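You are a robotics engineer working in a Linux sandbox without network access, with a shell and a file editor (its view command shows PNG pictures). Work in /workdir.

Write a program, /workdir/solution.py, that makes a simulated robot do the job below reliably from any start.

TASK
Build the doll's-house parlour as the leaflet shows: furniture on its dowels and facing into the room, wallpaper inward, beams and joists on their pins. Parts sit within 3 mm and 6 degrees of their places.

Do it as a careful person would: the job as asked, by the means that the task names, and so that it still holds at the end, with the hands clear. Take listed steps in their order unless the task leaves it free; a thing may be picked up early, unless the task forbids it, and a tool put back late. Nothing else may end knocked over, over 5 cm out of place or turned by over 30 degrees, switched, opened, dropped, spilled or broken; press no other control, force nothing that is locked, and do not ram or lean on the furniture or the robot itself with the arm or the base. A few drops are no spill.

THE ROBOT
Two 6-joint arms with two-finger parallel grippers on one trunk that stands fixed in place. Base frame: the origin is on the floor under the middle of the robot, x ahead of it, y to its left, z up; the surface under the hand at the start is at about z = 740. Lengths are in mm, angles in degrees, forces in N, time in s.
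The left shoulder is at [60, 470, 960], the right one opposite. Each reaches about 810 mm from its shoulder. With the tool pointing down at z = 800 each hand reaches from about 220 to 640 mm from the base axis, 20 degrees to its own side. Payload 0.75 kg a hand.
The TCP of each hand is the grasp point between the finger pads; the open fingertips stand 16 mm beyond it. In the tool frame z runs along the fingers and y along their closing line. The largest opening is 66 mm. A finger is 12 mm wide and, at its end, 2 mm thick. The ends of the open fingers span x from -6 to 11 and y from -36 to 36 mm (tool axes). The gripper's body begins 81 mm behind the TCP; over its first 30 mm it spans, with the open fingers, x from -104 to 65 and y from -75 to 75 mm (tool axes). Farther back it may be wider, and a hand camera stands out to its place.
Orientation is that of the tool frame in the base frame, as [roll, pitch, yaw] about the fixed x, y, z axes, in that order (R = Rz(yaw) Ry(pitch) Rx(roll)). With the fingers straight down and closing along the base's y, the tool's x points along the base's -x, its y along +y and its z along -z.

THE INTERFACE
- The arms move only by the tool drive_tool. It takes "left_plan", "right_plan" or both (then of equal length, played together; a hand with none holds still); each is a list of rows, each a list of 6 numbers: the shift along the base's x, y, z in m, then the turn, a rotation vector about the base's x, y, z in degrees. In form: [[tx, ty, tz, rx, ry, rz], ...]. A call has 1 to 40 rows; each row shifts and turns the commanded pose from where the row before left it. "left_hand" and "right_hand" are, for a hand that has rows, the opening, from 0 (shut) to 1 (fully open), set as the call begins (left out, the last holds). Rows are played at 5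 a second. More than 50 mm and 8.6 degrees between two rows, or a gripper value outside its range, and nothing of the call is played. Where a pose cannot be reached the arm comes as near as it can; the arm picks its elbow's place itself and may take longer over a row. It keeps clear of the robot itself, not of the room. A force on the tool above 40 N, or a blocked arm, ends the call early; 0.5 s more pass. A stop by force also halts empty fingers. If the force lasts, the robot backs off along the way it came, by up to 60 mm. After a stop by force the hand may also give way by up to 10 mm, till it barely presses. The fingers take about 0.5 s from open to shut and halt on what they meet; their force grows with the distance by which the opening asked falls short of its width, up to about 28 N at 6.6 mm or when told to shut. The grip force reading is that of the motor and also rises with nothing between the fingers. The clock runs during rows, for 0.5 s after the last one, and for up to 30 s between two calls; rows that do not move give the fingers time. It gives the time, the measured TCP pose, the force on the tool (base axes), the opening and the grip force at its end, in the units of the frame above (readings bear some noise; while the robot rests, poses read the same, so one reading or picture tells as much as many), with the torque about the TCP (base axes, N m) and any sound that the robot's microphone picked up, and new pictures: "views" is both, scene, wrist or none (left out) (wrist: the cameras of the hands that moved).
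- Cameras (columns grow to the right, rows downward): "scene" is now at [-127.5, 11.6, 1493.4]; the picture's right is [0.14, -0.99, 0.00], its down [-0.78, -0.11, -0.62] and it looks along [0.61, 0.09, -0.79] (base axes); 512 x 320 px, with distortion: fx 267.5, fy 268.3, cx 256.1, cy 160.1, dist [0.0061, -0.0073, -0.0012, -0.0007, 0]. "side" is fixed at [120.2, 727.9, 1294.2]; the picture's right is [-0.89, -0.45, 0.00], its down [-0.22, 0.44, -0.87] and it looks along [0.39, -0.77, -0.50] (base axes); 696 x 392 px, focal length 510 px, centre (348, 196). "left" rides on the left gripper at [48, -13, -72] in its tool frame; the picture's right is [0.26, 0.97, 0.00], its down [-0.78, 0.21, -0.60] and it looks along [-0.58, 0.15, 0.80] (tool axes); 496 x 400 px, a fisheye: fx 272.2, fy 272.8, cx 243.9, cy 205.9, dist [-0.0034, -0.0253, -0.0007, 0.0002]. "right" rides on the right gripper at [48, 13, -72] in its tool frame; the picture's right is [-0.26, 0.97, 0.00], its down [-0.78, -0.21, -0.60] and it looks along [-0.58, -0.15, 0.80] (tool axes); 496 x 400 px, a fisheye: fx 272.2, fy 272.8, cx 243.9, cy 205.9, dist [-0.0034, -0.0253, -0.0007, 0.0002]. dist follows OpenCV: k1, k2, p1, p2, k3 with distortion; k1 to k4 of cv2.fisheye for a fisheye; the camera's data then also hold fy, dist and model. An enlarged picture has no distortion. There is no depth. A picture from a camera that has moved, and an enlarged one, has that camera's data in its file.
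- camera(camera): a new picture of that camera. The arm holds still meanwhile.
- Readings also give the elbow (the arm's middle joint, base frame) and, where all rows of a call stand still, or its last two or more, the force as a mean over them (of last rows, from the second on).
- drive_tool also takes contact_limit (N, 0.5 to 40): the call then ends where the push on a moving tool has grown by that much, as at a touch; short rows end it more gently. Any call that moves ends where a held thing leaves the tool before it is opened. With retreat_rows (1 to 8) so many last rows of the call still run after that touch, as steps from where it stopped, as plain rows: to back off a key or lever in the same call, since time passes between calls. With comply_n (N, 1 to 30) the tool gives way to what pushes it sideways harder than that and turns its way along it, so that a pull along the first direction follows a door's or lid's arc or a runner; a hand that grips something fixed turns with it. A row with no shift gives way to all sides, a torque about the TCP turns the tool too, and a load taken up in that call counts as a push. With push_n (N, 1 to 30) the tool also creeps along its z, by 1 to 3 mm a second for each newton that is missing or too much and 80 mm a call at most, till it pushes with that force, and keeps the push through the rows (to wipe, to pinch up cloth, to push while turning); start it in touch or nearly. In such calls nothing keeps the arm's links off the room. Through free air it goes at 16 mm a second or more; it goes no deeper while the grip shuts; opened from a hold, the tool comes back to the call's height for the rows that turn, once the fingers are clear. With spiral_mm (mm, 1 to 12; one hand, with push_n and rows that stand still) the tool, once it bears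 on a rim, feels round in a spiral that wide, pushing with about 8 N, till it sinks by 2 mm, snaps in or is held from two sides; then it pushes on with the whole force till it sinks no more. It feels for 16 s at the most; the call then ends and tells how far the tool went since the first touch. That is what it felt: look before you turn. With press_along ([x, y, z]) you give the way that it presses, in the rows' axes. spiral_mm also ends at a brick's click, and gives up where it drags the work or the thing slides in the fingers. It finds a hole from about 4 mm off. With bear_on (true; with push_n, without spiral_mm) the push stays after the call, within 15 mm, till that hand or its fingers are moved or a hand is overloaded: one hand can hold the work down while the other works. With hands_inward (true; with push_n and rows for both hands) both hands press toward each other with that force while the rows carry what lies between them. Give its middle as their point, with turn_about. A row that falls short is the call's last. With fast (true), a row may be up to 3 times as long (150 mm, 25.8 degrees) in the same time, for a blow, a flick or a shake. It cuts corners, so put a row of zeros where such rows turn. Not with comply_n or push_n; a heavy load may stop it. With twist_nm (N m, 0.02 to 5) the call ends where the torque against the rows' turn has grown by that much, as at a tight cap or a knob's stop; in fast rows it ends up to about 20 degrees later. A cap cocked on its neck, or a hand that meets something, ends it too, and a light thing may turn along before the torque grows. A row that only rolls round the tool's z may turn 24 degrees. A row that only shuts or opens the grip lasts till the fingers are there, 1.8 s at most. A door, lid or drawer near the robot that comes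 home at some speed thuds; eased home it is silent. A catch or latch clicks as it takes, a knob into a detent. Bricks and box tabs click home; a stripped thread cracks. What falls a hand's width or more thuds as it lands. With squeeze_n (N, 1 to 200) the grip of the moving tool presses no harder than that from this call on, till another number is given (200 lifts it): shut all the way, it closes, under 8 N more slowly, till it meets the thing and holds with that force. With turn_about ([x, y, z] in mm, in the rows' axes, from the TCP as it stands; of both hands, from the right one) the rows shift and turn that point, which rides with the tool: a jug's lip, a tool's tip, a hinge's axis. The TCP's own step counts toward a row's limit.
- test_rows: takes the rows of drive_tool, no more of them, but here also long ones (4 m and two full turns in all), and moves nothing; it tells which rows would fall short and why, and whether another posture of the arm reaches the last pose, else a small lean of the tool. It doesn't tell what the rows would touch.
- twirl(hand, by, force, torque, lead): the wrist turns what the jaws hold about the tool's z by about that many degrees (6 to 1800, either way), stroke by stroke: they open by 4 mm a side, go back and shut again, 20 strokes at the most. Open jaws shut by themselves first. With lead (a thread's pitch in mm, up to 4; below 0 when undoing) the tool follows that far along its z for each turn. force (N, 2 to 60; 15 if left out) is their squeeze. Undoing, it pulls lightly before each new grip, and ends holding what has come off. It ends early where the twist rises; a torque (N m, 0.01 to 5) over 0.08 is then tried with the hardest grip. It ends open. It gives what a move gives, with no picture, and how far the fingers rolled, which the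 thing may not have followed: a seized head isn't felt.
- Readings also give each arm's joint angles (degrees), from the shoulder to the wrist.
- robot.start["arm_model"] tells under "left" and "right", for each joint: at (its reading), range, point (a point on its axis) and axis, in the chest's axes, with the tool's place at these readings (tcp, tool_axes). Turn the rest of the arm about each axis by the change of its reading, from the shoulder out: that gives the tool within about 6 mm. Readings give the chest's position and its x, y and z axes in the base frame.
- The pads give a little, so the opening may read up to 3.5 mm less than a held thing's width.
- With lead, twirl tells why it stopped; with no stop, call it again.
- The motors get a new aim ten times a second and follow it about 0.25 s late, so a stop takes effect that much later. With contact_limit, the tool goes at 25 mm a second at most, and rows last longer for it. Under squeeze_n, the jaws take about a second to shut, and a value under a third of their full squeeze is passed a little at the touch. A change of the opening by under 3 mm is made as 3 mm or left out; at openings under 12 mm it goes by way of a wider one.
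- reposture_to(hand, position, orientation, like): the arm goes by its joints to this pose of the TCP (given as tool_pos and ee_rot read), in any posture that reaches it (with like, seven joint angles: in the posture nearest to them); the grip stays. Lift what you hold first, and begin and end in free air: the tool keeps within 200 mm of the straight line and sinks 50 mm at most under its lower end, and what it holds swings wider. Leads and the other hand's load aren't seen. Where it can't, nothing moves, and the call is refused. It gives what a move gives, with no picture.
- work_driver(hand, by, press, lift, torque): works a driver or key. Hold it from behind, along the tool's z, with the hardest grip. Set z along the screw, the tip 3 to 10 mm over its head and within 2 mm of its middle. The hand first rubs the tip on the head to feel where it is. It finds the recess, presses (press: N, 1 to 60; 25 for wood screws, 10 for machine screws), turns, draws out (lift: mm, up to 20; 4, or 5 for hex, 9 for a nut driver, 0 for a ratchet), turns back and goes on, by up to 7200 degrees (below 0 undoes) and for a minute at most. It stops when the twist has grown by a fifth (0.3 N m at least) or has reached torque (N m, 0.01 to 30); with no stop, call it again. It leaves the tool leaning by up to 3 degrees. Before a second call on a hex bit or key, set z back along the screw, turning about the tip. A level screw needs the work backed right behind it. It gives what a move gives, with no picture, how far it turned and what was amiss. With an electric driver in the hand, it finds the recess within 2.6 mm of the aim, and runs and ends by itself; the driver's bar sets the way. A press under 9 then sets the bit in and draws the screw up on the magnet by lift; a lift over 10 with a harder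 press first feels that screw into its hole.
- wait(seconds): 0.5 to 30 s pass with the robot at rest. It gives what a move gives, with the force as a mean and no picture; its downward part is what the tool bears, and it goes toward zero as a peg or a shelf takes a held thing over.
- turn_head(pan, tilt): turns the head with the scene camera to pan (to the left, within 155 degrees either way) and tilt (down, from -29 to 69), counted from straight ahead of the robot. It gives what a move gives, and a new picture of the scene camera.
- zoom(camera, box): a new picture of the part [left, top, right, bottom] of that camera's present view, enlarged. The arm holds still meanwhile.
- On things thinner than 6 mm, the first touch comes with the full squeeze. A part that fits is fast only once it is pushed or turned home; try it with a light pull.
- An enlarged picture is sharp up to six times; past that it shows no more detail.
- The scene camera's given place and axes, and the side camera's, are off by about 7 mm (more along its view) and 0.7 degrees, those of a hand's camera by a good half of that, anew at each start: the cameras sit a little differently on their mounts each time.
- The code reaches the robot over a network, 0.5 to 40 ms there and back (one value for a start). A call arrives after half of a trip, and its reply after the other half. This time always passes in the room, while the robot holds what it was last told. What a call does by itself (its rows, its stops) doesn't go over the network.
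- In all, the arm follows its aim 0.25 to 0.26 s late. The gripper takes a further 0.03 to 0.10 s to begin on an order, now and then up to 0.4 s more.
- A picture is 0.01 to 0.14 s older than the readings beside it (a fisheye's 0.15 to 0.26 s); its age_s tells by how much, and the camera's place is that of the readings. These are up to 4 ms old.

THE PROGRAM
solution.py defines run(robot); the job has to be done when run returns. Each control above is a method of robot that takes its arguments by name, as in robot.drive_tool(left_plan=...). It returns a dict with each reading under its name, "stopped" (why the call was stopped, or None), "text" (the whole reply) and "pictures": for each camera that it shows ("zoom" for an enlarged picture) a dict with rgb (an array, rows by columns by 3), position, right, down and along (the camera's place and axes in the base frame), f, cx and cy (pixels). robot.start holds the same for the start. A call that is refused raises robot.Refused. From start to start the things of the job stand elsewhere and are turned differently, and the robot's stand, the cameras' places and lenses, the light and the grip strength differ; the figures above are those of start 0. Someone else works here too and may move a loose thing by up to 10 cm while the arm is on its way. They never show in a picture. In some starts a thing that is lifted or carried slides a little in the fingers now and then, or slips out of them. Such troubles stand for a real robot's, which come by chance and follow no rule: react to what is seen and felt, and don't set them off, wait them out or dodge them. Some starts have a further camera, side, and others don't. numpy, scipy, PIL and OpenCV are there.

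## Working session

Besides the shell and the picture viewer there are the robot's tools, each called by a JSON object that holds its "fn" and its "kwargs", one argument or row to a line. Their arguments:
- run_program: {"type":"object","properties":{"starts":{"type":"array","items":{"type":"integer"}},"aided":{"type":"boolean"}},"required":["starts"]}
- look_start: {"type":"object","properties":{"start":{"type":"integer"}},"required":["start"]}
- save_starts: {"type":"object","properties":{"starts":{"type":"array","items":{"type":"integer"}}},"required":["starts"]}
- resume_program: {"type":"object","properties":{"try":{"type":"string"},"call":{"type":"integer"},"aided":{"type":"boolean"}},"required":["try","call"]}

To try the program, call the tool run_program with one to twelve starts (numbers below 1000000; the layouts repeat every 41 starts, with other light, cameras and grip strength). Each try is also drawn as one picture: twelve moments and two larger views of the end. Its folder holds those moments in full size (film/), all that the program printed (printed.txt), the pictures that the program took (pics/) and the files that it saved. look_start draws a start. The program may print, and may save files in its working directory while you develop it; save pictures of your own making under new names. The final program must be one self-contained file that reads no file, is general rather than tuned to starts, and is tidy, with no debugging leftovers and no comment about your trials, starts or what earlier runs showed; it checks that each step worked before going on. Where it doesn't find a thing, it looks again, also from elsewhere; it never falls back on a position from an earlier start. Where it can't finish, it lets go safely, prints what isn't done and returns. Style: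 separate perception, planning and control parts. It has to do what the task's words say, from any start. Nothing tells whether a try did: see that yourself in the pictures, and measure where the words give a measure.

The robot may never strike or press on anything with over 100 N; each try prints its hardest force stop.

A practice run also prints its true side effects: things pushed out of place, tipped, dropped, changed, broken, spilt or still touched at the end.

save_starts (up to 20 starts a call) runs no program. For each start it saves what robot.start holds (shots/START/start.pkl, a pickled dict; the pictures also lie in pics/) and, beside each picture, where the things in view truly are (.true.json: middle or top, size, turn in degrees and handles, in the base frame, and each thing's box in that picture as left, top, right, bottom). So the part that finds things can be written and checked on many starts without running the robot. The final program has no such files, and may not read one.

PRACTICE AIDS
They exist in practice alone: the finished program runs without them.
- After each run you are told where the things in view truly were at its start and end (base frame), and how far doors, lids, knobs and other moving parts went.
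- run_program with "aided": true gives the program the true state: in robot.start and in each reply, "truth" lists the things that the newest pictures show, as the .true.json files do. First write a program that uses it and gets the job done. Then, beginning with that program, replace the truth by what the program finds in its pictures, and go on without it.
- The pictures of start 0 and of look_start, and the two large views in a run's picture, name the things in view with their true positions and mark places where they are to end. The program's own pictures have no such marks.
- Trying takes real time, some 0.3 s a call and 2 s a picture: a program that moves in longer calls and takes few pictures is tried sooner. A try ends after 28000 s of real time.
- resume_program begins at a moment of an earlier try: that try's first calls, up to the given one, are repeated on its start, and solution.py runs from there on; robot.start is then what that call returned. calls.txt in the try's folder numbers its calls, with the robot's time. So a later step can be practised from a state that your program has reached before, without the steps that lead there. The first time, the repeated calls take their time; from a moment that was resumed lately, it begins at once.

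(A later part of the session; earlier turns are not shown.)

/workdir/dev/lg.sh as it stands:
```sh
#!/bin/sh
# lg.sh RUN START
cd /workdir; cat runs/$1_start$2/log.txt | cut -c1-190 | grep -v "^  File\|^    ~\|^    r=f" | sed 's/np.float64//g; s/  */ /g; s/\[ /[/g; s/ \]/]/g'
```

{"fn": "run_program", "kwargs": {
  "starts": [82,83,85,86,88,89,91,95,96,100,101,103],
  "aided": true
}}

```text
start 82: the program ran to its end; ended at 1602 s after 900 calls; force stops 0; side effects: none; picture: runs/041_start82/film.png
truly, at the start (base frame, mm): model fireplace middle [436.0, -81.0, 776.0], turned 46.0 degrees; model dresser middle [442.0, -399.0, 779.0], turned 26.0 degrees; model longcase clock middle [468.0, -332.0, 792.0], turned -90.0 degrees; round model table middle [380.0, -183.0, 766.0], turned -89.0 degrees; model armchair middle [444.0, -211.0, 772.0], turned -165.0 degrees; slotted corner post middle [415.0, 370.0, 819.0], turned -90.0 degrees; slotted corner post middle [415.0, 318.0, 819.0], turned -90.0 degrees; slotted corner post middle [415.0, 266.0, 819.0], turned -90.0 degrees; slotted corner post middle [415.0, 214.0, 819.0], turned -90.0 degrees; long wall panel middle [656.0, 292.0, 804.0], turned -90.0 degrees; window wall panel middle [587.0, 292.0, 804.0], turned -90.0 degrees; door wall panel middle [513.0, 292.0, 804.0], turned -90.0 degrees; long ceiling beam middle [662.0, -255.0, 767.0], turned -90.0 degrees; pale ceiling joist middle [566.0, -256.0, 762.0], turned -90.0 degrees; long ceiling beam middle [614.0, -255.0, 767.0], turned -90.0 degrees; pale ceiling joist middle [523.0, -255.0, 762.0], turned -90.0 degrees
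truly, at the end (base frame, mm): model fireplace middle [612.0, 21.0, 794.0], turned -90.0 degrees; model dresser middle [613.0, 81.0, 807.0], turned -90.0 degrees; model longcase clock middle [613.0, -42.0, 810.0], turned -87.0 degrees; round model table middle [542.0, 52.0, 784.0], turned 70.0 degrees; model armchair middle [546.0, -21.0, 790.0], turned -125.0 degrees; slotted corner post middle [495.0, -79.0, 823.0], turned 90.0 degrees; slotted corner post middle [495.0, 121.0, 823.0], turned 90.0 degrees; slotted corner post middle [625.0, -80.0, 823.0], turned 90.0 degrees; slotted corner post middle [625.0, 120.0, 823.0], turned 90.0 degrees; long wall panel middle [624.0, 21.0, 822.0], turned -90.0 degrees; window wall panel middle [560.0, 120.0, 822.0], turned 0.0 degrees; door wall panel middle [559.0, -79.0, 822.0], turned 180.0 degrees; long ceiling beam middle [625.0, 20.0, 887.0], turned -90.0 degrees; pale ceiling joist middle [561.0, 56.0, 892.0], turned 0.0 degrees; long ceiling beam middle [495.0, 21.0, 887.0], turned -90.0 degrees; pale ceiling joist middle [560.0, -15.0, 892.0], turned 180.0 degrees
At the table: the armchair has been moved
At the long wall: the long wall has shifted in the fingers
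[] c900 cpu 259 wall 2387

start 83: the program ran to its end; ended at 1403 s after 814 calls; force stops 0; side effects: none; picture: runs/041_start83/film.png
truly, at the start (base frame, mm): model fireplace middle [386.0, -274.0, 776.0], turned -95.0 degrees; model dresser middle [468.0, -405.0, 789.0], turned -90.0 degrees; model longcase clock middle [468.0, -482.0, 792.0], turned -90.0 degrees; round model table middle [408.0, -345.0, 766.0], turned -90.0 degrees; model armchair middle [382.0, -415.0, 772.0], turned -179.0 degrees; slotted corner post middle [415.0, 220.0, 819.0], turned -90.0 degrees; slotted corner post middle [415.0, 168.0, 819.0], turned -90.0 degrees; slotted corner post middle [415.0, 116.0, 819.0], turned -90.0 degrees; slotted corner post middle [415.0, 64.0, 819.0], turned -90.0 degrees; long wall panel middle [656.0, 142.0, 804.0], turned -90.0 degrees; window wall panel middle [587.0, 142.0, 804.0], turned -90.0 degrees; door wall panel middle [513.0, 142.0, 804.0], turned -90.0 degrees; long ceiling beam middle [662.0, -405.0, 767.0], turned -90.0 degrees; pale ceiling joist middle [566.0, -406.0, 762.0], turned -90.0 degrees; long ceiling beam middle [613.0, -429.0, 767.0], turned 91.0 degrees; pale ceiling joist middle [523.0, -405.0, 762.0], turned -90.0 degrees
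truly, at the end (base frame, mm): model fireplace middle [612.0, -130.0, 794.0], turned -90.0 degrees; model dresser middle [612.0, -69.0, 807.0], turned -89.0 degrees; model longcase clock middle [614.0, -193.0, 810.0], turned -90.0 degrees; round model table middle [542.0, -98.0, 784.0], turned -128.0 degrees; model armchair middle [547.0, -172.0, 790.0], turned -124.0 degrees; slotted corner post middle [494.0, -31.0, 823.0], turned -90.0 degrees; slotted corner post middle [496.0, -231.0, 823.0], turned -180.0 degrees; slotted corner post middle [626.0, -230.0, 823.0], turned -90.0 degrees; slotted corner post middle [625.0, -30.0, 823.0], turned -180.0 degrees; long wall panel middle [624.0, -130.0, 822.0], turned -90.0 degrees; window wall panel middle [559.0, -30.0, 822.0], turned 0.0 degrees; door wall panel middle [560.0, -231.0, 822.0], turned -180.0 degrees; long ceiling beam middle [625.0, -130.0, 887.0], turned -90.0 degrees; pale ceiling joist middle [560.0, -94.0, 892.0], turned 0.0 degrees; long ceiling beam middle [495.0, -131.0, 887.0], turned 90.0 degrees; pale ceiling joist middle [560.0, -166.0, 892.0], turned 0.0 degrees
At the clock: the clock is not where it was
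[] c814 cpu 237 wall 2148

start 85: the program ran to its end; ended at 1304 s after 737 calls; force stops 0; side effects: none; picture: runs/041_start85/film.png
truly, at the start (base frame, mm): model fireplace middle [310.0, -231.0, 776.0], turned 38.0 degrees; model dresser middle [426.0, -526.0, 789.0], turned -2.0 degrees; model longcase clock middle [368.0, -482.0, 792.0], turned -90.0 degrees; round model table middle [280.0, -145.0, 766.0], turned -117.0 degrees; model armchair middle [342.0, -546.0, 768.0], turned -108.0 degrees; slotted corner post middle [315.0, 220.0, 819.0], turned -90.0 degrees; slotted corner post middle [315.0, 168.0, 819.0], turned -90.0 degrees; slotted corner post middle [315.0, 116.0, 819.0], turned -90.0 degrees; slotted corner post middle [315.0, 64.0, 819.0], turned -90.0 degrees; long wall panel middle [556.0, 142.0, 804.0], turned -90.0 degrees; window wall panel middle [487.0, 142.0, 804.0], turned -90.0 degrees; door wall panel middle [413.0, 142.0, 804.0], turned -90.0 degrees; long ceiling beam middle [562.0, -405.0, 767.0], turned -90.0 degrees; pale ceiling joist middle [466.0, -406.0, 762.0], turned -90.0 degrees; long ceiling beam middle [514.0, -405.0, 767.0], turned -90.0 degrees; pale ceiling joist middle [423.0, -405.0, 762.0], turned -90.0 degrees
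truly, at the end (base frame, mm): model fireplace middle [512.0, -131.0, 794.0], turned -90.0 degrees; model dresser middle [511.0, -70.0, 807.0], turned -90.0 degrees; model longcase clock middle [513.0, -194.0, 810.0], turned -90.0 degrees; round model table middle [442.0, -99.0, 784.0], turned -78.0 degrees; model armchair middle [446.0, -172.0, 790.0], turned -125.0 degrees; slotted corner post middle [395.0, -31.0, 823.0], turned -90.0 degrees; slotted corner post middle [395.0, -231.0, 823.0], turned -90.0 degrees; slotted corner post middle [525.0, -231.0, 823.0], turned -90.0 degrees; slotted corner post middle [525.0, -31.0, 823.0], turned 0.0 degrees; long wall panel middle [524.0, -131.0, 822.0], turned -90.0 degrees; window wall panel middle [460.0, -31.0, 822.0], turned 0.0 degrees; door wall panel middle [460.0, -231.0, 822.0], turned 180.0 degrees; long ceiling beam middle [395.0, -131.0, 887.0], turned -90.0 degrees; pale ceiling joist middle [460.0, -167.0, 892.0], turned 0.0 degrees; long ceiling beam middle [525.0, -131.0, 887.0], turned 90.0 degrees; pale ceiling joist middle [460.0, -95.0, 892.0], turned 180.0 degrees
[] c737 cpu 259 wall 1970

start 86: the program ran to its end; ended at 1591 s after 896 calls; force stops 0; side effects: none; picture: runs/041_start86/film.png
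truly, at the start (base frame, mm): model fireplace middle [381.0, -15.0, 776.0], turned -85.0 degrees; model dresser middle [477.0, -230.0, 789.0], turned -84.0 degrees; model longcase clock middle [468.0, -332.0, 792.0], turned -90.0 degrees; round model table middle [409.0, -112.0, 766.0], turned 142.0 degrees; model armchair middle [471.0, -411.0, 762.0], turned 62.0 degrees; slotted corner post middle [415.0, 370.0, 819.0], turned -90.0 degrees; slotted corner post middle [415.0, 318.0, 819.0], turned -90.0 degrees; slotted corner post middle [415.0, 266.0, 819.0], turned -90.0 degrees; slotted corner post middle [415.0, 214.0, 819.0], turned -90.0 degrees; long wall panel middle [656.0, 292.0, 804.0], turned -90.0 degrees; window wall panel middle [587.0, 292.0, 804.0], turned -90.0 degrees; door wall panel middle [513.0, 292.0, 804.0], turned -90.0 degrees; long ceiling beam middle [662.0, -255.0, 767.0], turned -90.0 degrees; pale ceiling joist middle [566.0, -256.0, 762.0], turned -90.0 degrees; long ceiling beam middle [614.0, -255.0, 767.0], turned -90.0 degrees; pale ceiling joist middle [523.0, -255.0, 762.0], turned -90.0 degrees
truly, at the end (base frame, mm): model fireplace middle [613.0, 20.0, 794.0], turned -90.0 degrees; model dresser middle [613.0, 81.0, 807.0], turned -90.0 degrees; model longcase clock middle [614.0, -42.0, 810.0], turned -91.0 degrees; round model table middle [543.0, 53.0, 784.0], turned 103.0 degrees; model armchair middle [547.0, -21.0, 790.0], turned -125.0 degrees; slotted corner post middle [626.0, -80.0, 823.0], turned -91.0 degrees; slotted corner post middle [495.0, -79.0, 823.0], turned -90.0 degrees; slotted corner post middle [496.0, 121.0, 823.0], turned -90.0 degrees; slotted corner post middle [626.0, 121.0, 823.0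], turned 90.0 degrees; long wall panel middle [625.0, 20.0, 822.0], turned -90.0 degrees; window wall panel middle [560.0, 121.0, 822.0], turned 0.0 degrees; door wall panel middle [560.0, -79.0, 822.0], turned 180.0 degrees; long ceiling beam middle [496.0, 21.0, 887.0], turned -90.0 degrees; pale ceiling joist middle [561.0, -16.0, 892.0], turned 180.0 degrees; long ceiling beam middle [626.0, 21.0, 887.0], turned -90.0 degrees; pale ceiling joist middle [561.0, 56.0, 892.0], turned 0.0 degrees
At the fireplace: the fireplace lies otherwise than was thought
At the long wall: the long wall has been moved
[] c896 cpu 251 wall 2394

start 88: the program ran to its end; ended at 1384 s after 802 calls; force stops 0; side effects: none; picture: runs/041_start88/film.png
truly, at the start (base frame, mm): model fireplace middle [413.0, -266.0, 776.0], turned -144.0 degrees; model dresser middle [392.0, -396.0, 789.0], turned -21.0 degrees; model longcase clock middle [468.0, -432.0, 792.0], turned -90.0 degrees; round model table middle [378.0, -194.0, 766.0], turned -168.0 degrees; model armchair middle [397.0, -447.0, 772.0], turned 104.0 degrees; slotted corner post middle [415.0, 270.0, 819.0], turned -90.0 degrees; slotted corner post middle [415.0, 218.0, 819.0], turned -90.0 degrees; slotted corner post middle [415.0, 166.0, 819.0], turned -90.0 degrees; slotted corner post middle [415.0, 114.0, 819.0], turned -90.0 degrees; long wall panel middle [656.0, 192.0, 804.0], turned -90.0 degrees; window wall panel middle [587.0, 192.0, 804.0], turned -90.0 degrees; door wall panel middle [513.0, 192.0, 804.0], turned -90.0 degrees; long ceiling beam middle [662.0, -355.0, 767.0], turned -90.0 degrees; pale ceiling joist middle [566.0, -356.0, 762.0], turned -90.0 degrees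; long ceiling beam middle [614.0, -355.0, 767.0], turned -90.0 degrees; pale ceiling joist middle [523.0, -355.0, 762.0], turned -90.0 degrees
truly, at the end (base frame, mm): model fireplace middle [611.0, -79.0, 794.0], turned -90.0 degrees; model dresser middle [610.0, -18.0, 807.0], turned -90.0 degrees; model longcase clock middle [612.0, -142.0, 810.0], turned -89.0 degrees; round model table middle [541.0, -47.0, 784.0], turned 119.0 degrees; model armchair middle [546.0, -121.0, 790.0], turned -125.0 degrees; slotted corner post middle [623.0, 21.0, 823.0], turned 0.0 degrees; slotted corner post middle [493.0, 21.0, 823.0], turned -89.0 degrees; slotted corner post middle [494.0, -179.0, 823.0], turned -89.0 degrees; slotted corner post middle [625.0, -179.0, 823.0], turned -90.0 degrees; long wall panel middle [623.0, -80.0, 822.0], turned -90.0 degrees; window wall panel middle [558.0, 21.0, 822.0], turned 0.0 degrees; door wall panel middle [559.0, -179.0, 822.0], turned -180.0 degrees; long ceiling beam middle [624.0, -79.0, 887.0], turned -90.0 degrees; pale ceiling joist middle [559.0, -43.0, 892.0], turned -180.0 degrees; long ceiling beam middle [494.0, -79.0, 887.0], turned -90.0 degrees; pale ceiling joist middle [559.0, -115.0, 892.0], turned -180.0 degrees
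At the table: the table is not where it was
[] c802 cpu 244 wall 2249

start 89: the program ran to its end; ended at 1329 s after 779 calls; force stops 0; side effects: none; picture: runs/041_start89/film.png
truly, at the start (base frame, mm): model fireplace middle [436.0, -138.0, 776.0], turned -27.0 degrees; model dresser middle [477.0, -465.0, 779.0], turned 113.0 degrees; model longcase clock middle [518.0, -382.0, 792.0], turned -90.0 degrees; round model table middle [442.0, -33.0, 766.0], turned 109.0 degrees; model armchair middle [622.0, -420.0, 772.0], turned -112.0 degrees; slotted corner post middle [465.0, 320.0, 819.0], turned -90.0 degrees; slotted corner post middle [465.0, 268.0, 819.0], turned -90.0 degrees; slotted corner post middle [465.0, 216.0, 819.0], turned -90.0 degrees; slotted corner post middle [465.0, 164.0, 819.0], turned -90.0 degrees; long wall panel middle [706.0, 242.0, 804.0], turned -90.0 degrees; window wall panel middle [637.0, 242.0, 804.0], turned -90.0 degrees; door wall panel middle [563.0, 242.0, 804.0], turned -90.0 degrees; long ceiling beam middle [712.0, -305.0, 767.0], turned -90.0 degrees; pale ceiling joist middle [616.0, -306.0, 762.0], turned -90.0 degrees; long ceiling beam middle [664.0, -305.0, 767.0], turned -90.0 degrees; pale ceiling joist middle [573.0, -305.0, 762.0], turned -90.0 degrees
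truly, at the end (base frame, mm): model fireplace middle [662.0, -30.0, 794.0], turned -90.0 degrees; model dresser middle [662.0, 31.0, 807.0], turned -90.0 degrees; model longcase clock middle [663.0, -93.0, 810.0], turned -90.0 degrees; round model table middle [592.0, 2.0, 784.0], turned 164.0 degrees; model armchair middle [596.0, -71.0, 790.0], turned -124.0 degrees; slotted corner post middle [675.0, 70.0, 823.0], turned 0.0 degrees; slotted corner post middle [545.0, 70.0, 823.0], turned -90.0 degrees; slotted corner post middle [545.0, -130.0, 823.0], turned 180.0 degrees; slotted corner post middle [675.0, -130.0, 823.0], turned -90.0 degrees; long wall panel middle [674.0, -29.0, 822.0], turned -90.0 degrees; window wall panel middle [610.0, 70.0, 822.0], turned 0.0 degrees; door wall panel middle [610.0, -130.0, 822.0], turned 180.0 degrees; long ceiling beam middle [545.0, -29.0, 887.0], turned -90.0 degrees; pale ceiling joist middle [610.0, -66.0, 892.0], turned 180.0 degrees; long ceiling beam middle [675.0, -30.0, 887.0], turned -90.0 degrees; pale ceiling joist middle [610.0, 7.0, 892.0], turned 180.0 degrees
[] c779 cpu 226 wall 2121

start 91: the program ran to its end; ended at 1537 s after 852 calls; force stops 0; side effects: none; picture: runs/041_start91/film.png
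truly, at the start (base frame, mm): model fireplace middle [447.0, -24.0, 776.0], turned 118.0 degrees; model dresser middle [566.0, -363.0, 789.0], turned 154.0 degrees; model longcase clock middle [518.0, -332.0, 792.0], turned -90.0 degrees; round model table middle [461.0, -95.0, 766.0], turned -173.0 degrees; model armchair middle [551.0, -412.0, 762.0], turned 169.0 degrees; slotted corner post middle [465.0, 370.0, 819.0], turned -90.0 degrees; slotted corner post middle [465.0, 318.0, 819.0], turned -90.0 degrees; slotted corner post middle [465.0, 266.0, 819.0], turned -90.0 degrees; slotted corner post middle [465.0, 214.0, 819.0], turned -90.0 degrees; long wall panel middle [706.0, 292.0, 804.0], turned -90.0 degrees; window wall panel middle [637.0, 292.0, 804.0], turned -90.0 degrees; door wall panel middle [563.0, 292.0, 804.0], turned -90.0 degrees; long ceiling beam middle [712.0, -255.0, 767.0], turned -90.0 degrees; pale ceiling joist middle [616.0, -256.0, 762.0], turned -90.0 degrees; long ceiling beam middle [664.0, -255.0, 767.0], turned -90.0 degrees; pale ceiling joist middle [574.0, -255.0, 762.0], turned -90.0 degrees
truly, at the end (base frame, mm): model fireplace middle [661.0, 20.0, 794.0], turned -90.0 degrees; model dresser middle [661.0, 82.0, 807.0], turned -90.0 degrees; model longcase clock middle [663.0, -42.0, 810.0], turned -88.0 degrees; round model table middle [591.0, 52.0, 784.0], turned -149.0 degrees; model armchair middle [596.0, -22.0, 790.0], turned -125.0 degrees; slotted corner post middle [545.0, -80.0, 823.0], turned 90.0 degrees; slotted corner post middle [544.0, 120.0, 823.0], turned 90.0 degrees; slotted corner post middle [675.0, -79.0, 823.0], turned 90.0 degrees; slotted corner post middle [674.0, 121.0, 823.0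], turned 90.0 degrees; long wall panel middle [674.0, 21.0, 822.0], turned -90.0 degrees; window wall panel middle [608.0, 120.0, 822.0], turned 0.0 degrees; door wall panel middle [609.0, -79.0, 822.0], turned -180.0 degrees; long ceiling beam middle [675.0, 21.0, 887.0], turned -90.0 degrees; pale ceiling joist middle [610.0, -15.0, 892.0], turned -180.0 degrees; long ceiling beam middle [545.0, 20.0, 887.0], turned -90.0 degrees; pale ceiling joist middle [610.0, 57.0, 892.0], turned 0.0 degrees
[] c852 cpu 249 wall 2335

start 95: the program ran to its end; ended at 2192 s after 643 calls; force stops 0; side effects: none; picture: runs/041_start95/film.png
truly, at the start (base frame, mm): model fireplace middle [375.0, -42.0, 776.0], turned -26.0 degrees; model dresser middle [401.0, -212.0, 789.0], turned -147.0 degrees; model longcase clock middle [418.0, -332.0, 792.0], turned -90.0 degrees; round model table middle [347.0, -133.0, 766.0], turned 42.0 degrees; model armchair middle [413.0, -398.0, 762.0], turned -3.0 degrees; slotted corner post middle [365.0, 370.0, 819.0], turned -90.0 degrees; slotted corner post middle [365.0, 318.0, 819.0], turned -90.0 degrees; slotted corner post middle [365.0, 266.0, 819.0], turned -90.0 degrees; slotted corner post middle [365.0, 214.0, 819.0], turned -90.0 degrees; long wall panel middle [606.0, 292.0, 804.0], turned -90.0 degrees; window wall panel middle [537.0, 292.0, 804.0], turned -90.0 degrees; door wall panel middle [463.0, 292.0, 804.0], turned -90.0 degrees; long ceiling beam middle [612.0, -255.0, 767.0], turned -90.0 degrees; pale ceiling joist middle [516.0, -256.0, 762.0], turned -90.0 degrees; long ceiling beam middle [564.0, -255.0, 767.0], turned -90.0 degrees; pale ceiling joist middle [473.0, -255.0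, 762.0], turned -90.0 degrees
truly, at the end (base frame, mm): model fireplace middle [562.0, 20.0, 794.0], turned -90.0 degrees; model dresser middle [561.0, 81.0, 807.0], turned -90.0 degrees; model longcase clock middle [564.0, -43.0, 810.0], turned -91.0 degrees; round model table middle [492.0, 52.0, 784.0], turned 36.0 degrees; model armchair middle [496.0, -22.0, 790.0], turned -124.0 degrees; slotted corner post middle [576.0, -80.0, 823.0], turned -90.0 degrees; slotted corner post middle [446.0, -80.0, 823.0], turned 90.0 degrees; slotted corner post middle [444.0, 120.0, 823.0], turned -91.0 degrees; slotted corner post middle [574.0, 121.0, 823.0], turned 90.0 degrees; long wall panel middle [352.0, 383.0, 765.0], turned -91.0 degrees; window wall panel middle [537.0, 292.0, 804.0], turned -90.0 degrees; door wall panel middle [462.0, 292.0, 804.0], turned -90.0 degrees; long ceiling beam middle [612.0, -255.0, 767.0], turned -90.0 degrees; pale ceiling joist middle [516.0, -256.0, 762.0], turned -90.0 degrees; long ceiling beam middle [564.0, -255.0, 767.0], turned -90.0 degrees; pale ceiling joist middle [473.0, -255.0, 762.0], turned -90.0 degrees
At the long wall: the long wall has shifted in the fingers
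At the long wall: the long wall has shifted in the fingers
At the long wall: no way to bring a long wall to its place
At the long wall: no way to bring a long wall to its place
At the long wall: no way to bring a long wall to its place
At the long wall: no way to bring a long wall to its place
At the long wall: no way to bring a long wall to its place
At the long wall: no way to bring a long wall to its place
At the long wall: no way to bring a long wall to its place
At the long wall: no way to bring a long wall to its place
['long wall', 'window wall', 'door wall', 'beam', 'beam', 'joist', 'joist'] c643 cpu 1274 wall 3190

start 96: the program ran to its end; ended at 1508 s after 881 calls; force stops 0; side effects: none; picture: runs/041_start96/film.png
truly, at the start (base frame, mm): model fireplace middle [376.0, -150.0, 776.0], turned 25.0 degrees; model dresser middle [415.0, -257.0, 789.0], turned 38.0 degrees; model longcase clock middle [468.0, -332.0, 792.0], turned -90.0 degrees; round model table middle [401.0, -51.0, 766.0], turned -78.0 degrees; model armchair middle [440.0, -422.0, 757.0], turned -93.0 degrees; slotted corner post middle [415.0, 370.0, 819.0], turned -90.0 degrees; slotted corner post middle [415.0, 318.0, 819.0], turned -90.0 degrees; slotted corner post middle [415.0, 266.0, 819.0], turned -90.0 degrees; slotted corner post middle [415.0, 214.0, 819.0], turned -90.0 degrees; long wall panel middle [656.0, 292.0, 804.0], turned -90.0 degrees; window wall panel middle [587.0, 292.0, 804.0], turned -90.0 degrees; door wall panel middle [513.0, 292.0, 804.0], turned -90.0 degrees; long ceiling beam middle [662.0, -255.0, 767.0], turned -90.0 degrees; pale ceiling joist middle [566.0, -256.0, 762.0], turned -90.0 degrees; long ceiling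 beam middle [612.0, -324.0, 766.0], turned -88.0 degrees; pale ceiling joist middle [523.0, -255.0, 762.0], turned -90.0 degrees
truly, at the end (base frame, mm): model fireplace middle [611.0, 20.0, 794.0], turned -90.0 degrees; model dresser middle [611.0, 81.0, 807.0], turned -90.0 degrees; model longcase clock middle [612.0, -43.0, 810.0], turned -89.0 degrees; round model table middle [541.0, 52.0, 784.0], turned -53.0 degrees; model armchair middle [545.0, -22.0, 790.0], turned -124.0 degrees; slotted corner post middle [494.0, -80.0, 823.0], turned 90.0 degrees; slotted corner post middle [494.0, 120.0, 823.0], turned 90.0 degrees; slotted corner post middle [625.0, -80.0, 823.0], turned 90.0 degrees; slotted corner post middle [625.0, 120.0, 823.0], turned 90.0 degrees; long wall panel middle [624.0, 21.0, 822.0], turned -90.0 degrees; window wall panel middle [559.0, 120.0, 822.0], turned 0.0 degrees; door wall panel middle [559.0, -80.0, 822.0], turned 180.0 degrees; long ceiling beam middle [494.0, 20.0, 887.0], turned -90.0 degrees; pale ceiling joist middle [560.0, 56.0, 892.0], turned 0.0 degrees; long ceiling beam middle [624.0, 20.0, 887.0], turned 90.0 degrees; pale ceiling joist middle [560.0, -16.0, 892.0], turned -180.0 degrees
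At the long wall: the long wall has been moved
[] c881 cpu 243 wall 2346

start 100: the program ran to its end; ended at 1515 s after 880 calls; force stops 0; side effects: none; picture: runs/041_start100/film.png
truly, at the start (base frame, mm): model fireplace middle [468.0, -165.0, 776.0], turned -90.0 degrees; model dresser middle [425.0, -364.0, 789.0], turned 79.0 degrees; model longcase clock middle [468.0, -332.0, 792.0], turned -90.0 degrees; round model table middle [378.0, -59.0, 766.0], turned 163.0 degrees; model armchair middle [387.0, -281.0, 772.0], turned 28.0 degrees; slotted corner post middle [415.0, 370.0, 819.0], turned -90.0 degrees; slotted corner post middle [415.0, 318.0, 819.0], turned -90.0 degrees; slotted corner post middle [415.0, 266.0, 819.0], turned -90.0 degrees; slotted corner post middle [415.0, 214.0, 819.0], turned -90.0 degrees; long wall panel middle [656.0, 292.0, 804.0], turned -90.0 degrees; window wall panel middle [587.0, 292.0, 804.0], turned -90.0 degrees; door wall panel middle [513.0, 292.0, 804.0], turned -90.0 degrees; long ceiling beam middle [662.0, -255.0, 767.0], turned -90.0 degrees; pale ceiling joist middle [566.0, -256.0, 762.0], turned -90.0 degrees; long ceiling beam middle [614.0, -255.0, 767.0], turned -90.0 degrees; pale ceiling joist middle [523.0, -255.0, 762.0], turned -90.0 degrees
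truly, at the end (base frame, mm): model fireplace middle [612.0, 20.0, 794.0], turned -90.0 degrees; model dresser middle [612.0, 81.0, 807.0], turned -89.0 degrees; model longcase clock middle [614.0, -43.0, 810.0], turned -91.0 degrees; round model table middle [543.0, 52.0, 784.0], turned -172.0 degrees; model armchair middle [547.0, -22.0, 790.0], turned -125.0 degrees; slotted corner post middle [626.0, -80.0, 823.0], turned -90.0 degrees; slotted corner post middle [495.0, -80.0, 823.0], turned 90.0 degrees; slotted corner post middle [495.0, 120.0, 823.0], turned -90.0 degrees; slotted corner post middle [626.0, 120.0, 823.0], turned 90.0 degrees; long wall panel middle [624.0, 19.0, 822.0], turned -90.0 degrees; window wall panel middle [559.0, 120.0, 822.0], turned 0.0 degrees; door wall panel middle [560.0, -80.0, 822.0], turned 180.0 degrees; long ceiling beam middle [495.0, 20.0, 887.0], turned -90.0 degrees; pale ceiling joist middle [560.0, 56.0, 892.0], turned 0.0 degrees; long ceiling beam middle [625.0, 20.0, 887.0], turned -90.0 degrees; pale ceiling joist middle [560.0, -16.0, 892.0], turned 180.0 degrees
At the post: the post does not show in the left hand
At the long wall: the long wall has been moved
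[] c880 cpu 263 wall 2341

start 101: the program ran to its end; ended at 1444 s after 833 calls; force stops 0; side effects: none; picture: runs/041_start101/film.png
truly, at the start (base frame, mm): model fireplace middle [443.0, -34.0, 776.0], turned -6.0 degrees; model dresser middle [530.0, -273.0, 789.0], turned -79.0 degrees; model longcase clock middle [518.0, -332.0, 792.0], turned -90.0 degrees; round model table middle [479.0, -112.0, 766.0], turned -156.0 degrees; model armchair middle [462.0, -370.0, 772.0], turned -65.0 degrees; slotted corner post middle [465.0, 370.0, 819.0], turned -90.0 degrees; slotted corner post middle [465.0, 318.0, 819.0], turned -90.0 degrees; slotted corner post middle [465.0, 266.0, 819.0], turned -90.0 degrees; slotted corner post middle [465.0, 214.0, 819.0], turned -90.0 degrees; long wall panel middle [706.0, 292.0, 804.0], turned -90.0 degrees; window wall panel middle [637.0, 292.0, 804.0], turned -90.0 degrees; door wall panel middle [563.0, 292.0, 804.0], turned -90.0 degrees; long ceiling beam middle [712.0, -255.0, 767.0], turned -90.0 degrees; pale ceiling joist middle [616.0, -256.0, 762.0], turned -90.0 degrees; long ceiling beam middle [664.0, -255.0, 767.0], turned -90.0 degrees; pale ceiling joist middle [573.0, -255.0, 762.0], turned -90.0 degrees
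truly, at the end (base frame, mm): model fireplace middle [661.0, 21.0, 794.0], turned -90.0 degrees; model dresser middle [661.0, 82.0, 807.0], turned -90.0 degrees; model longcase clock middle [662.0, -42.0, 810.0], turned -91.0 degrees; round model table middle [591.0, 52.0, 784.0], turned -126.0 degrees; model armchair middle [595.0, -21.0, 790.0], turned -125.0 degrees; slotted corner post middle [544.0, -79.0, 823.0], turned 91.0 degrees; slotted corner post middle [544.0, 121.0, 823.0], turned 90.0 degrees; slotted corner post middle [674.0, -79.0, 823.0], turned 90.0 degrees; slotted corner post middle [674.0, 121.0, 823.0], turned 90.0 degrees; long wall panel middle [673.0, 21.0, 822.0], turned -90.0 degrees; window wall panel middle [608.0, 121.0, 822.0], turned 0.0 degrees; door wall panel middle [608.0, -79.0, 822.0], turned 180.0 degrees; long ceiling beam middle [674.0, 21.0, 887.0], turned -90.0 degrees; pale ceiling joist middle [609.0, 57.0, 892.0], turned 0.0 degrees; long ceiling beam middle [544.0, 21.0, 887.0], turned -90.0 degrees; pale ceiling joist middle [609.0, -15.0, 892.0], turned 180.0 degrees
[] c833 cpu 225 wall 2157

start 103: the program ran to its end; ended at 1526 s after 852 calls; force stops 0; side effects: none; picture: runs/041_start103/film.png
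truly, at the start (base frame, mm): model fireplace middle [414.0, -134.0, 776.0], turned 126.0 degrees; model dresser middle [393.0, -367.0, 789.0], turned 153.0 degrees; model longcase clock middle [468.0, -332.0, 792.0], turned -90.0 degrees; round model table middle [408.0, -195.0, 766.0], turned -90.0 degrees; model armchair middle [458.0, -225.0, 772.0], turned 87.0 degrees; slotted corner post middle [415.0, 370.0, 819.0], turned -90.0 degrees; slotted corner post middle [415.0, 318.0, 819.0], turned -90.0 degrees; slotted corner post middle [415.0, 266.0, 819.0], turned -90.0 degrees; slotted corner post middle [415.0, 214.0, 819.0], turned -90.0 degrees; long wall panel middle [656.0, 292.0, 804.0], turned -90.0 degrees; window wall panel middle [587.0, 292.0, 804.0], turned -90.0 degrees; door wall panel middle [513.0, 292.0, 804.0], turned -90.0 degrees; long ceiling beam middle [662.0, -255.0, 767.0], turned -90.0 degrees; pale ceiling joist middle [566.0, -256.0, 762.0], turned -90.0 degrees; long ceiling beam middle [614.0, -255.0, 767.0], turned -90.0 degrees; pale ceiling joist middle [524.0, -255.0, 762.0], turned -90.0 degrees
truly, at the end (base frame, mm): model fireplace middle [610.0, 21.0, 794.0], turned -90.0 degrees; model dresser middle [611.0, 82.0, 807.0], turned -90.0 degrees; model longcase clock middle [611.0, -42.0, 810.0], turned -91.0 degrees; round model table middle [540.0, 53.0, 784.0], turned 30.0 degrees; model armchair middle [545.0, -21.0, 790.0], turned -125.0 degrees; slotted corner post middle [493.0, -79.0, 823.0], turned 90.0 degrees; slotted corner post middle [494.0, 121.0, 823.0], turned 90.0 degrees; slotted corner post middle [623.0, -79.0, 823.0], turned 178.0 degrees; slotted corner post middle [624.0, 121.0, 823.0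], turned 89.0 degrees; long wall panel middle [623.0, 21.0, 822.0], turned -90.0 degrees; window wall panel middle [558.0, 121.0, 822.0], turned 0.0 degrees; door wall panel middle [558.0, -79.0, 822.0], turned 180.0 degrees; long ceiling beam middle [624.0, 21.0, 887.0], turned -90.0 degrees; pale ceiling joist middle [559.0, 57.0, 892.0], turned 0.0 degrees; long ceiling beam middle [494.0, 21.0, 887.0], turned -90.0 degrees; pale ceiling joist middle [559.0, -14.0, 892.0], turned 180.0 degrees
[] c852 cpu 250 wall 2290
```

```bash
cd /workdir; dev/lg.sh 041 95 | sed -n '/PART long wall/,$p' | grep -v "look \|KIT" | head -120
```

```text
PART long wall c382 cpu 132 wall 971
 plan long wall 6.9 ['l w4 at[-13 0 99] tilt50 az-92'] 2.9s
 route l 12 rows clear [40 40 40 40 40 40 40 40 40 39 16 10] 0.0s
 travel l err [0.27 -0.61 1.92 -0.24 -0.33 0.03] q [-2. 49. 63. 52. 76. 75.] t 672 c385
 fit#113 long wall free d [-0.6 -0.4 0.2 -0.3 -0.2 -0.3] ('sh 0.90 b586', [70, 145]) at [95. 271.7 0.3] lean 2.0 yaw -90.1 ERR [0.1 0.1 0.1] tilt 2/2 yaw -90/-90
 glide l by [-0.6 -14.6 -14.2] err [0.5 -0. -0.4 0. -0.1 0.1] F [3. 0. -1.] op 18.3
 fit#114 long wall free d [-0.6 0.4 -0.2 -0.3 0.3 0.] ('sh 0.86 b254', [82]) at [94.4 272.1 0.1] lean 2.3 yaw -90.0 ERR [-0.2 0.8 -0.1] tilt 2/2 yaw -90/-90
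 glide l by [-0.7 -9.9 -8.9] err [-1.5 0.6 -2.6 0.3 0.3 -0.1] F [-3. 0. -0.] op 18.3
 fit#115 long wall free d [0.2 0. -0.1 -0.1 -0.1 0.] ('sh 0.89 b263', [82]) at [94.6 272.1 -0.1] lean 2.2 yaw -90.0 ERR [-0.1 0.9 -0.3] tilt 2/2 yaw -90/-90
 glide l by [1.5 -0.2 2.4] err [-0.9 -0.8 -0.6 -0.3 -0.2 -0.1] F [4. 0. -1.] op 18.3
 fit#116 long wall free d [-0.1 -0.1 -0.1 -0.1 0.1 0.] ('sh 0.89 b254', [82]) at [94.5 272.1 -0.2] lean 2.3 yaw -90.0 ERR [-0.2 0.9 -0.4] tilt 2/2 yaw -90/-90
 open l 0 -> 3.1 grip 19.9 F [0. -1. -0.]
 open l 0 -> 3.1 grip 20.2 F [0. -0. 0.]
 closed left 4.0 3.1 c391
 glide l by [0.1 3.1 30.5] err [0.4 -0.1 -1.5 -0. 0.1 0.] F [4. 0. -1.] op 3.1
 fit#117 long wall held d [0.6 0.1 1.1 0.7 -0.5 0.2] ('sh 0.87 b600', [79, 159]) at [93.7 275.4 29.4] lean 1.7 yaw -90.0 ERR [-0.4 0.5 0.2] tilt 2/2 yaw -90/-90
 plan long wall 5.4 ['l w4 at[-14 0 98] tilt51 az-92'] 0.7s
 fit long wall [65. 0. 18.] c393
 route l 13 rows clear [40 40 30 29 27 28 39 40 40 26 12 8 3] 0.0s
 travel l err [-0.91 1.38 7.89 -0.22 -0.53 -0.14] q [28. 54. 29. 47. 70. 115.] t 690 c395
 fit#118 long wall held d [0.7 0.2 1. 0.1 -0.2 -0.] ('sh 0.84 b534', [79, 167]) at [66.3 1.1 151.7] lean 1.0 yaw -90.0 ERR [0.7 0.6 -2.5] tilt 1/1 yaw -90/-90
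 rec10 long wall BAD 
 route l 2 rows clear [7 3] 0.0s
 travel l err [-0.21 1.61 6.75 -0.16 -0.5 0.12] q [28. 54. 30. 47. 70. 115.] t 693 c397
 fit#119 long wall held d [-0.4 -0.2 -0.3 0. 0.1 -0.] ('sh 0.84 b537', [75, 168]) at [65.1 1.1 148.9] lean 0.5 yaw -89.9 ERR [-0.1 0.5 -0.4] tilt 1/0 yaw -90/-90
 route l 2 rows clear [7 3] 0.1s
 travel l err [0.08 0.84 -8.62 0.33 0.6 0.13] q [28. 55. 30. 47. 70. 114.] t 695 c399
 fit#120 long wall held d [-0.3 -0.2 -1.4 0.1 0.1 -0.] ('sh 0.84 b536', [74, 170]) at [63.8 1.2 132.7] lean 0.6 yaw -89.9 ERR [-0.5 0.1 -0.5] tilt 1/1 yaw -90/-90
PRINT At the long wall: the long wall has shifted in the fingers
REVIEW c400
PART long wall c404 cpu 140 wall 1017
 plan long wall 6.0 ['l w4 at[-14 0 99] tilt51 az-91'] 2.1s
 fit long wall [65. 0. 18.] c404
 route l 2 rows clear [3 3] 0.0s
 travel l err [-0.59 0.57 3.53 -0.09 -0.38 -0.11] q [28. 55. 29. 47. 70. 115.] t 699 c405
 fit#121 long wall held d [-0.2 0.4 0.1 0.1 0.1 -0.] ('sh 0.83 b526', [76, 168]) at [64.4 0.7 144.4] lean 0.3 yaw -90.1 ERR [-0.5 -0.2 -0.8] tilt 0/0 yaw -90/-90
 route r 10 rows clear [40 40 40 40 40 40 40 40 40 35] 0.0s
 travel r err [1.04 1.22 -0.54 0.12 0.05 0.02] q [16. 48. 55. 70. 77. 8.] t 703 c407
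 fit#122 long wall held d [0.8 -0.4 -0.1 -0.2 -0.3 0.] ('sh 0.76 b737', [70, 168, 135]) at [65.4 0.5 144.8] lean 0.7 yaw -90.1 ERR [0.2 -0.2 -0.4] tilt 1/0 yaw -90/-90
 glide l by [0.7 -0.9 -11.7] err [0.2 0.2 -3.1 -0.1 0.2 0.1] F [4. -3. -0.] op 3.1
 fit#123 long wall held d [-0.4 -0.6 0.9 0.1 0.3 -0.] ('sh 0.81 b813', [71, 169, 157]) at [63.8 -0.7 130.4] lean 0.6 yaw -90.0 ERR [-0.3 -0.7 0.2] tilt 1/1 yaw -90/-90
 glide l by [0.2 0.8 1.6] err [-0.1 1.4 0.6 -0.1 -0.1 0.1] F [-3. 1. -0.] op 3.1
 glide l by [0.1 -1.4 -0.6] err [1.5 0.1 -0.3 -0.1 0.1 0.1] F [5. -2. 0.] op 3.1
 glide l by [-1.5 -0.1 0.3] err [-0.2 0.4 1.5 -0.1 -0.2 -0.5] F [-3. 1. -1.] op 3.1
 glide l by [0.2 -0.4 -7.5] err [-0.2 0.7 -2.6 -0.1 0.3 0.1] F [1. 0. -1.] op 3.1
 ENGAGE long wall True [-0.67 0.47 105.41 -0.13 0.27 0.06] e0 c417
 glide l by [1.4 -0.7 -8.] err [-0.6 0.2 4.3 -0.2 -0.2 -0.1] F [-4. 1. -1.] op 3.1
 fit#124 long wall held d [-0.1 -7.3 0.4 -4.4 0.2 -0.] ('sh 0.84 b878', [69, 169, 167]) at [66.5 -7.9 120.8] lean 4.7 yaw -90.0 ERR [-0.2 -0.4 0.4] tilt 5/5 yaw -90/-90
 SLIDE long wall tool axes [-0.89 -0.25 0.54 -0.15 4.39 -0.12] down [-0.78 -0. 0.62] c421
 LOWER long wall False [1.52 -7.87 102.78 -4.73 -0.05 -0.04] c421
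 glide l by [0. 0. 20.] err [0.1 -0.7 3.2 -0.3 -0.2 0.] F [2. -1. -0.] op 3.1
 glide l by [-1.6 0.3 -8.9] err [-1.2 0.9 6.3 -0.3 -0.2 -0.2] F [-4. 3. -1.] op 3.1
 fit#125 long wall held d [-0. 0.4 1.5 -0.1 -0.3 0.2] ('sh 0.79 b754', [70, 163, 156]) at [62.5 3. 135.7] lean 0.2 yaw -89.9 ERR [0.7 -1. -3.5] tilt 0/0 yaw -90/-90
 rec11 long wall BAD 
 glide l by [2.8 -2.9 -3.7] err [-4.7 2. -18.5 1.8 3.2 0.1] F [-16. 9. -4.] op 3.1
 glide l by [4.7 -2. 18.5] err [0.7 -1. 7.8 -0.9 -1.1 0.1] F [-2. 1. -1.] op 3.1
 glide l by [-0.7 1. -7.8] err [-0.8 0.6 -0.7 0.2 0.4 0.1] F [-8. 4. -2.] op 3.1
 glide l by [0.8 -0.6 0.7] err [-0.1 -0.1 -6.3 0.2 0.5 -0.] F [-0. -0. -2.] op 3.1
 glide l by [0.1 0.1 0.3] err [0.8 -0.8 6.1 -0.6 -1.2 -0.3] F [-4. 2. 0.] op 3.2
 ENGAGE long wall False [2.68 -1.89 114.33 -0.63 -1.16 -0.28] e0 c430
 glide l by [0. -0. 16.] err [-0.5 -0.4 8.2 -0.8 -1.1 -0.2] F [-0. 0. -1.] op 3.1
 glide l by [-0.3 1.2 -23.3] err [-1. 0.7 4.2 0. -0.1 -0.2] F [-9. 5. -3.] op 3.1
 fit#126 long wall held d [-1.8 16.8 -3.5 7.6 0.5 0.2] ('sh 0.81 b868', [70, 172, 155]) at [60.3 20.8 130.6] lean 7.9 yaw -89.8 ERR [2.2 0.4 0.9] tilt 8/8 yaw -90/-90
 SLIDE long wall tool axes [-4.53 0.97 -1.03 -0.18 -7.57 -0.58] down [-0.72 -0.01 0.69] c434
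PRINT At the long wall: the long wall has shifted in the fingers
REVIEW c434
 route r 10 rows clear [40 40 40 40 40 40 40 40 40 40] 0.0s
PART long wall c439 cpu 149 wall 1109
 LAY ASIDE long wall c439
 fit long wall [95. 272. 0.] c439
 route l 13 rows clear [6 14 35 40 40 40 40 40 40 40 40 34 13] 0.2s
 travel l err [4.38 1.8 4.57 -0.56 -0.75 0.52] q [-1. 48. 64. 57. 75. 72.] t 745 c440
 fit#127 long wall held d [1.1 -3.1 3.2 0.1 -0.2 -0.3] ('sh 0.85 b525', [62, 152]) at [102.2 269.6 37.] lean 1.0 yaw -89.8 ERR [-1.3 -0.1 0.8] tilt 1/1 yaw -90/-90
 SLIDE long wall tool axes [4.48 -0.89 0.83 -0.13 -0.08 0.29] down [-0.82 0.01 0.58] c441
 route l 11 rows clear [40 40 25 40 40 40 40 40 40 31 15] 0.0s
 travel l err [-0.25 -3.26 1.71 -0.51 -0.14 -0.07] q [-15. 22. 120. 58. 68. 39.] t 750 c442
 glide l by [0.2 3.3 -16.7] err [3. 0.3 1.6 0.3 -0.7 -0.] F [1. 0. 1.] op 3.1
 open l 11.0 -> 11.1 grip 0.0 F [1. 0. 0.]
 glide l by [-0.5 29.2 25.] err [2.2 -0.3 1.6 -0.1 -0.6 -0.2] F [0. 0. -0.] op 11.1
REVIEW c445
 route l 9 rows clear [13 23 40 40 40 40 40 40 40] 0.0s
 GONE [('long wall', array([-100., 360., 54.]))]
 rec12 long wall GONE ERR [58. -3. 39.4] tilt 1/90 yaw -90/-91
 fit#128 long wall free d [0. 0. 0. 0. 0. 0.] ('sh 0.19 b-58', [13]) at [88.8 272.2 -0.] lean 0.0 yaw 90.0 ERR [247.6 -90.8 38.8] tilt 0/90 yaw 90/-91
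 SEARCH long wall None c455
 route l 9 rows clear [40 40 40 40 40 40 40 40 40] 0.0s
 travel l err [-1.74 -2.9 2.07 -0.16 -0.36 -0.25] q [49. 18. 84. -10. 51. 24.] t 774 c456
 SEARCH long wall None c456
 route l 5 rows clear [40 40 40 40 40] 0.0s
 travel l err [1.48 -0.05 -0.38 -0.15 0.13 0.08] q [37. -3. 111. -10. 58. 43.] t 783 c457
 fit#129 long wall free d [0. 0. 0. 0. 0. 0.] ('sh 0.42 b-23', [78]) at [-210.9 362.2 16.] lean 90.0 yaw -90.0 ERR [0.9 -0.8 1.8] tilt 90/90 yaw -90/-91
 SEARCH long wall None c457
 route l 5 rows clear [40 40 40 40 40] 0.0s
 travel l err [-0.65 -0.14 -0.43 0.04 0.26 0.17] q [-0. -14. 128. 0. 48. 2.] t 798 c458
 fit#130 long wall free d [0. 0. 0. 0. 0. 0.] ('sh 0.41 b-18', [65]) at [-112.8 375. 36.2] lean 111.4 yaw 92.8 ERR [-5.1 8.9 2.3] tilt 111/90 yaw 93/-91
 SEARCH long wall None c458
 route l 5 rows clear [40 40 40 40 40] 0.0s
 travel l err [1.18 0.27 -1.82 -0.49 -0.33 0.07] q [27. -2. 111. -23. 38. 42.] t 811 c459
 fit#131 long wall free d [0. 0. 0. 0. 0. 0.] ('sh 0.24 b-85', [27]) at [167.5 556.5 -8.] lean 90.0 yaw 123.2 ERR [280.4 164.1 -22.2] tilt 90/90 yaw 123/-91
 SEARCH long wall None c459
 route l 8 rows clear [40 40 40 40 40 40 40 40] 0.0s
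 travel l err [0.02 0.85 2.95 0.11 -0.26 -0.15] q [55. 21. 81. 1. 70. -4.] t 824 c460
 SEARCH long wall None c460
 route l 5 rows clear [40 40 40 40 40] 0.0s
 travel l err [2.49 1.42 3.16 -0.19 -0.09 0.26] q [26. 19. 80. 24. 50. -42.] t 836 c461
 SEARCH long wall None c461
 route l 8 rows clear [40 40 40 40 40 40 40 40] 0.0s
 route r 10 rows clear [40 40 40 40 40 40 40 40 40 40] 0.0s
 travel r err [-1.31 -0.7 1.06 0.21 0.04 0.08] q [51. 26. 72. -11. 60. 24.] t 852 c463
 fit#132 long wall free d [-0.5 -14.2 -5.3 -0.1 -4.7 4.4] ('sh 0.68 b52', [26]) at [-211.4 357.7 7.3] lean 80.8 yaw 89.6 ERR [-0.2 -5.6 0.1] tilt 81/90 yaw 90/-91
 SEARCH long wall None c463
 route r 5 rows clear [40 40 40 40 40] 0.0s
 travel r err [1.3 0.13 -0.41 0.05 0.07 -0.34] q [42. 4. 103. -12. 65. 46.] t 864 c464
 SEARCH long wall None c464
 route r 5 rows clear [40 40 40 40 40] 0.0s
 travel r err [0.13 -0.6 -0.89 -0.02 0.23 0.] q [9. -10. 125. -4. 53. 10.] t 874 c465
 SEARCH long wall None c465
 route r 5 rows clear [40 40 40 40 40] 0.0s
 travel r err [-1.77 0.13 -0.01 0.11 0.02 0.23] q [32. 4. 104. -27. 46. 45.] t 884 c466
 SEARCH long wall None c466
```

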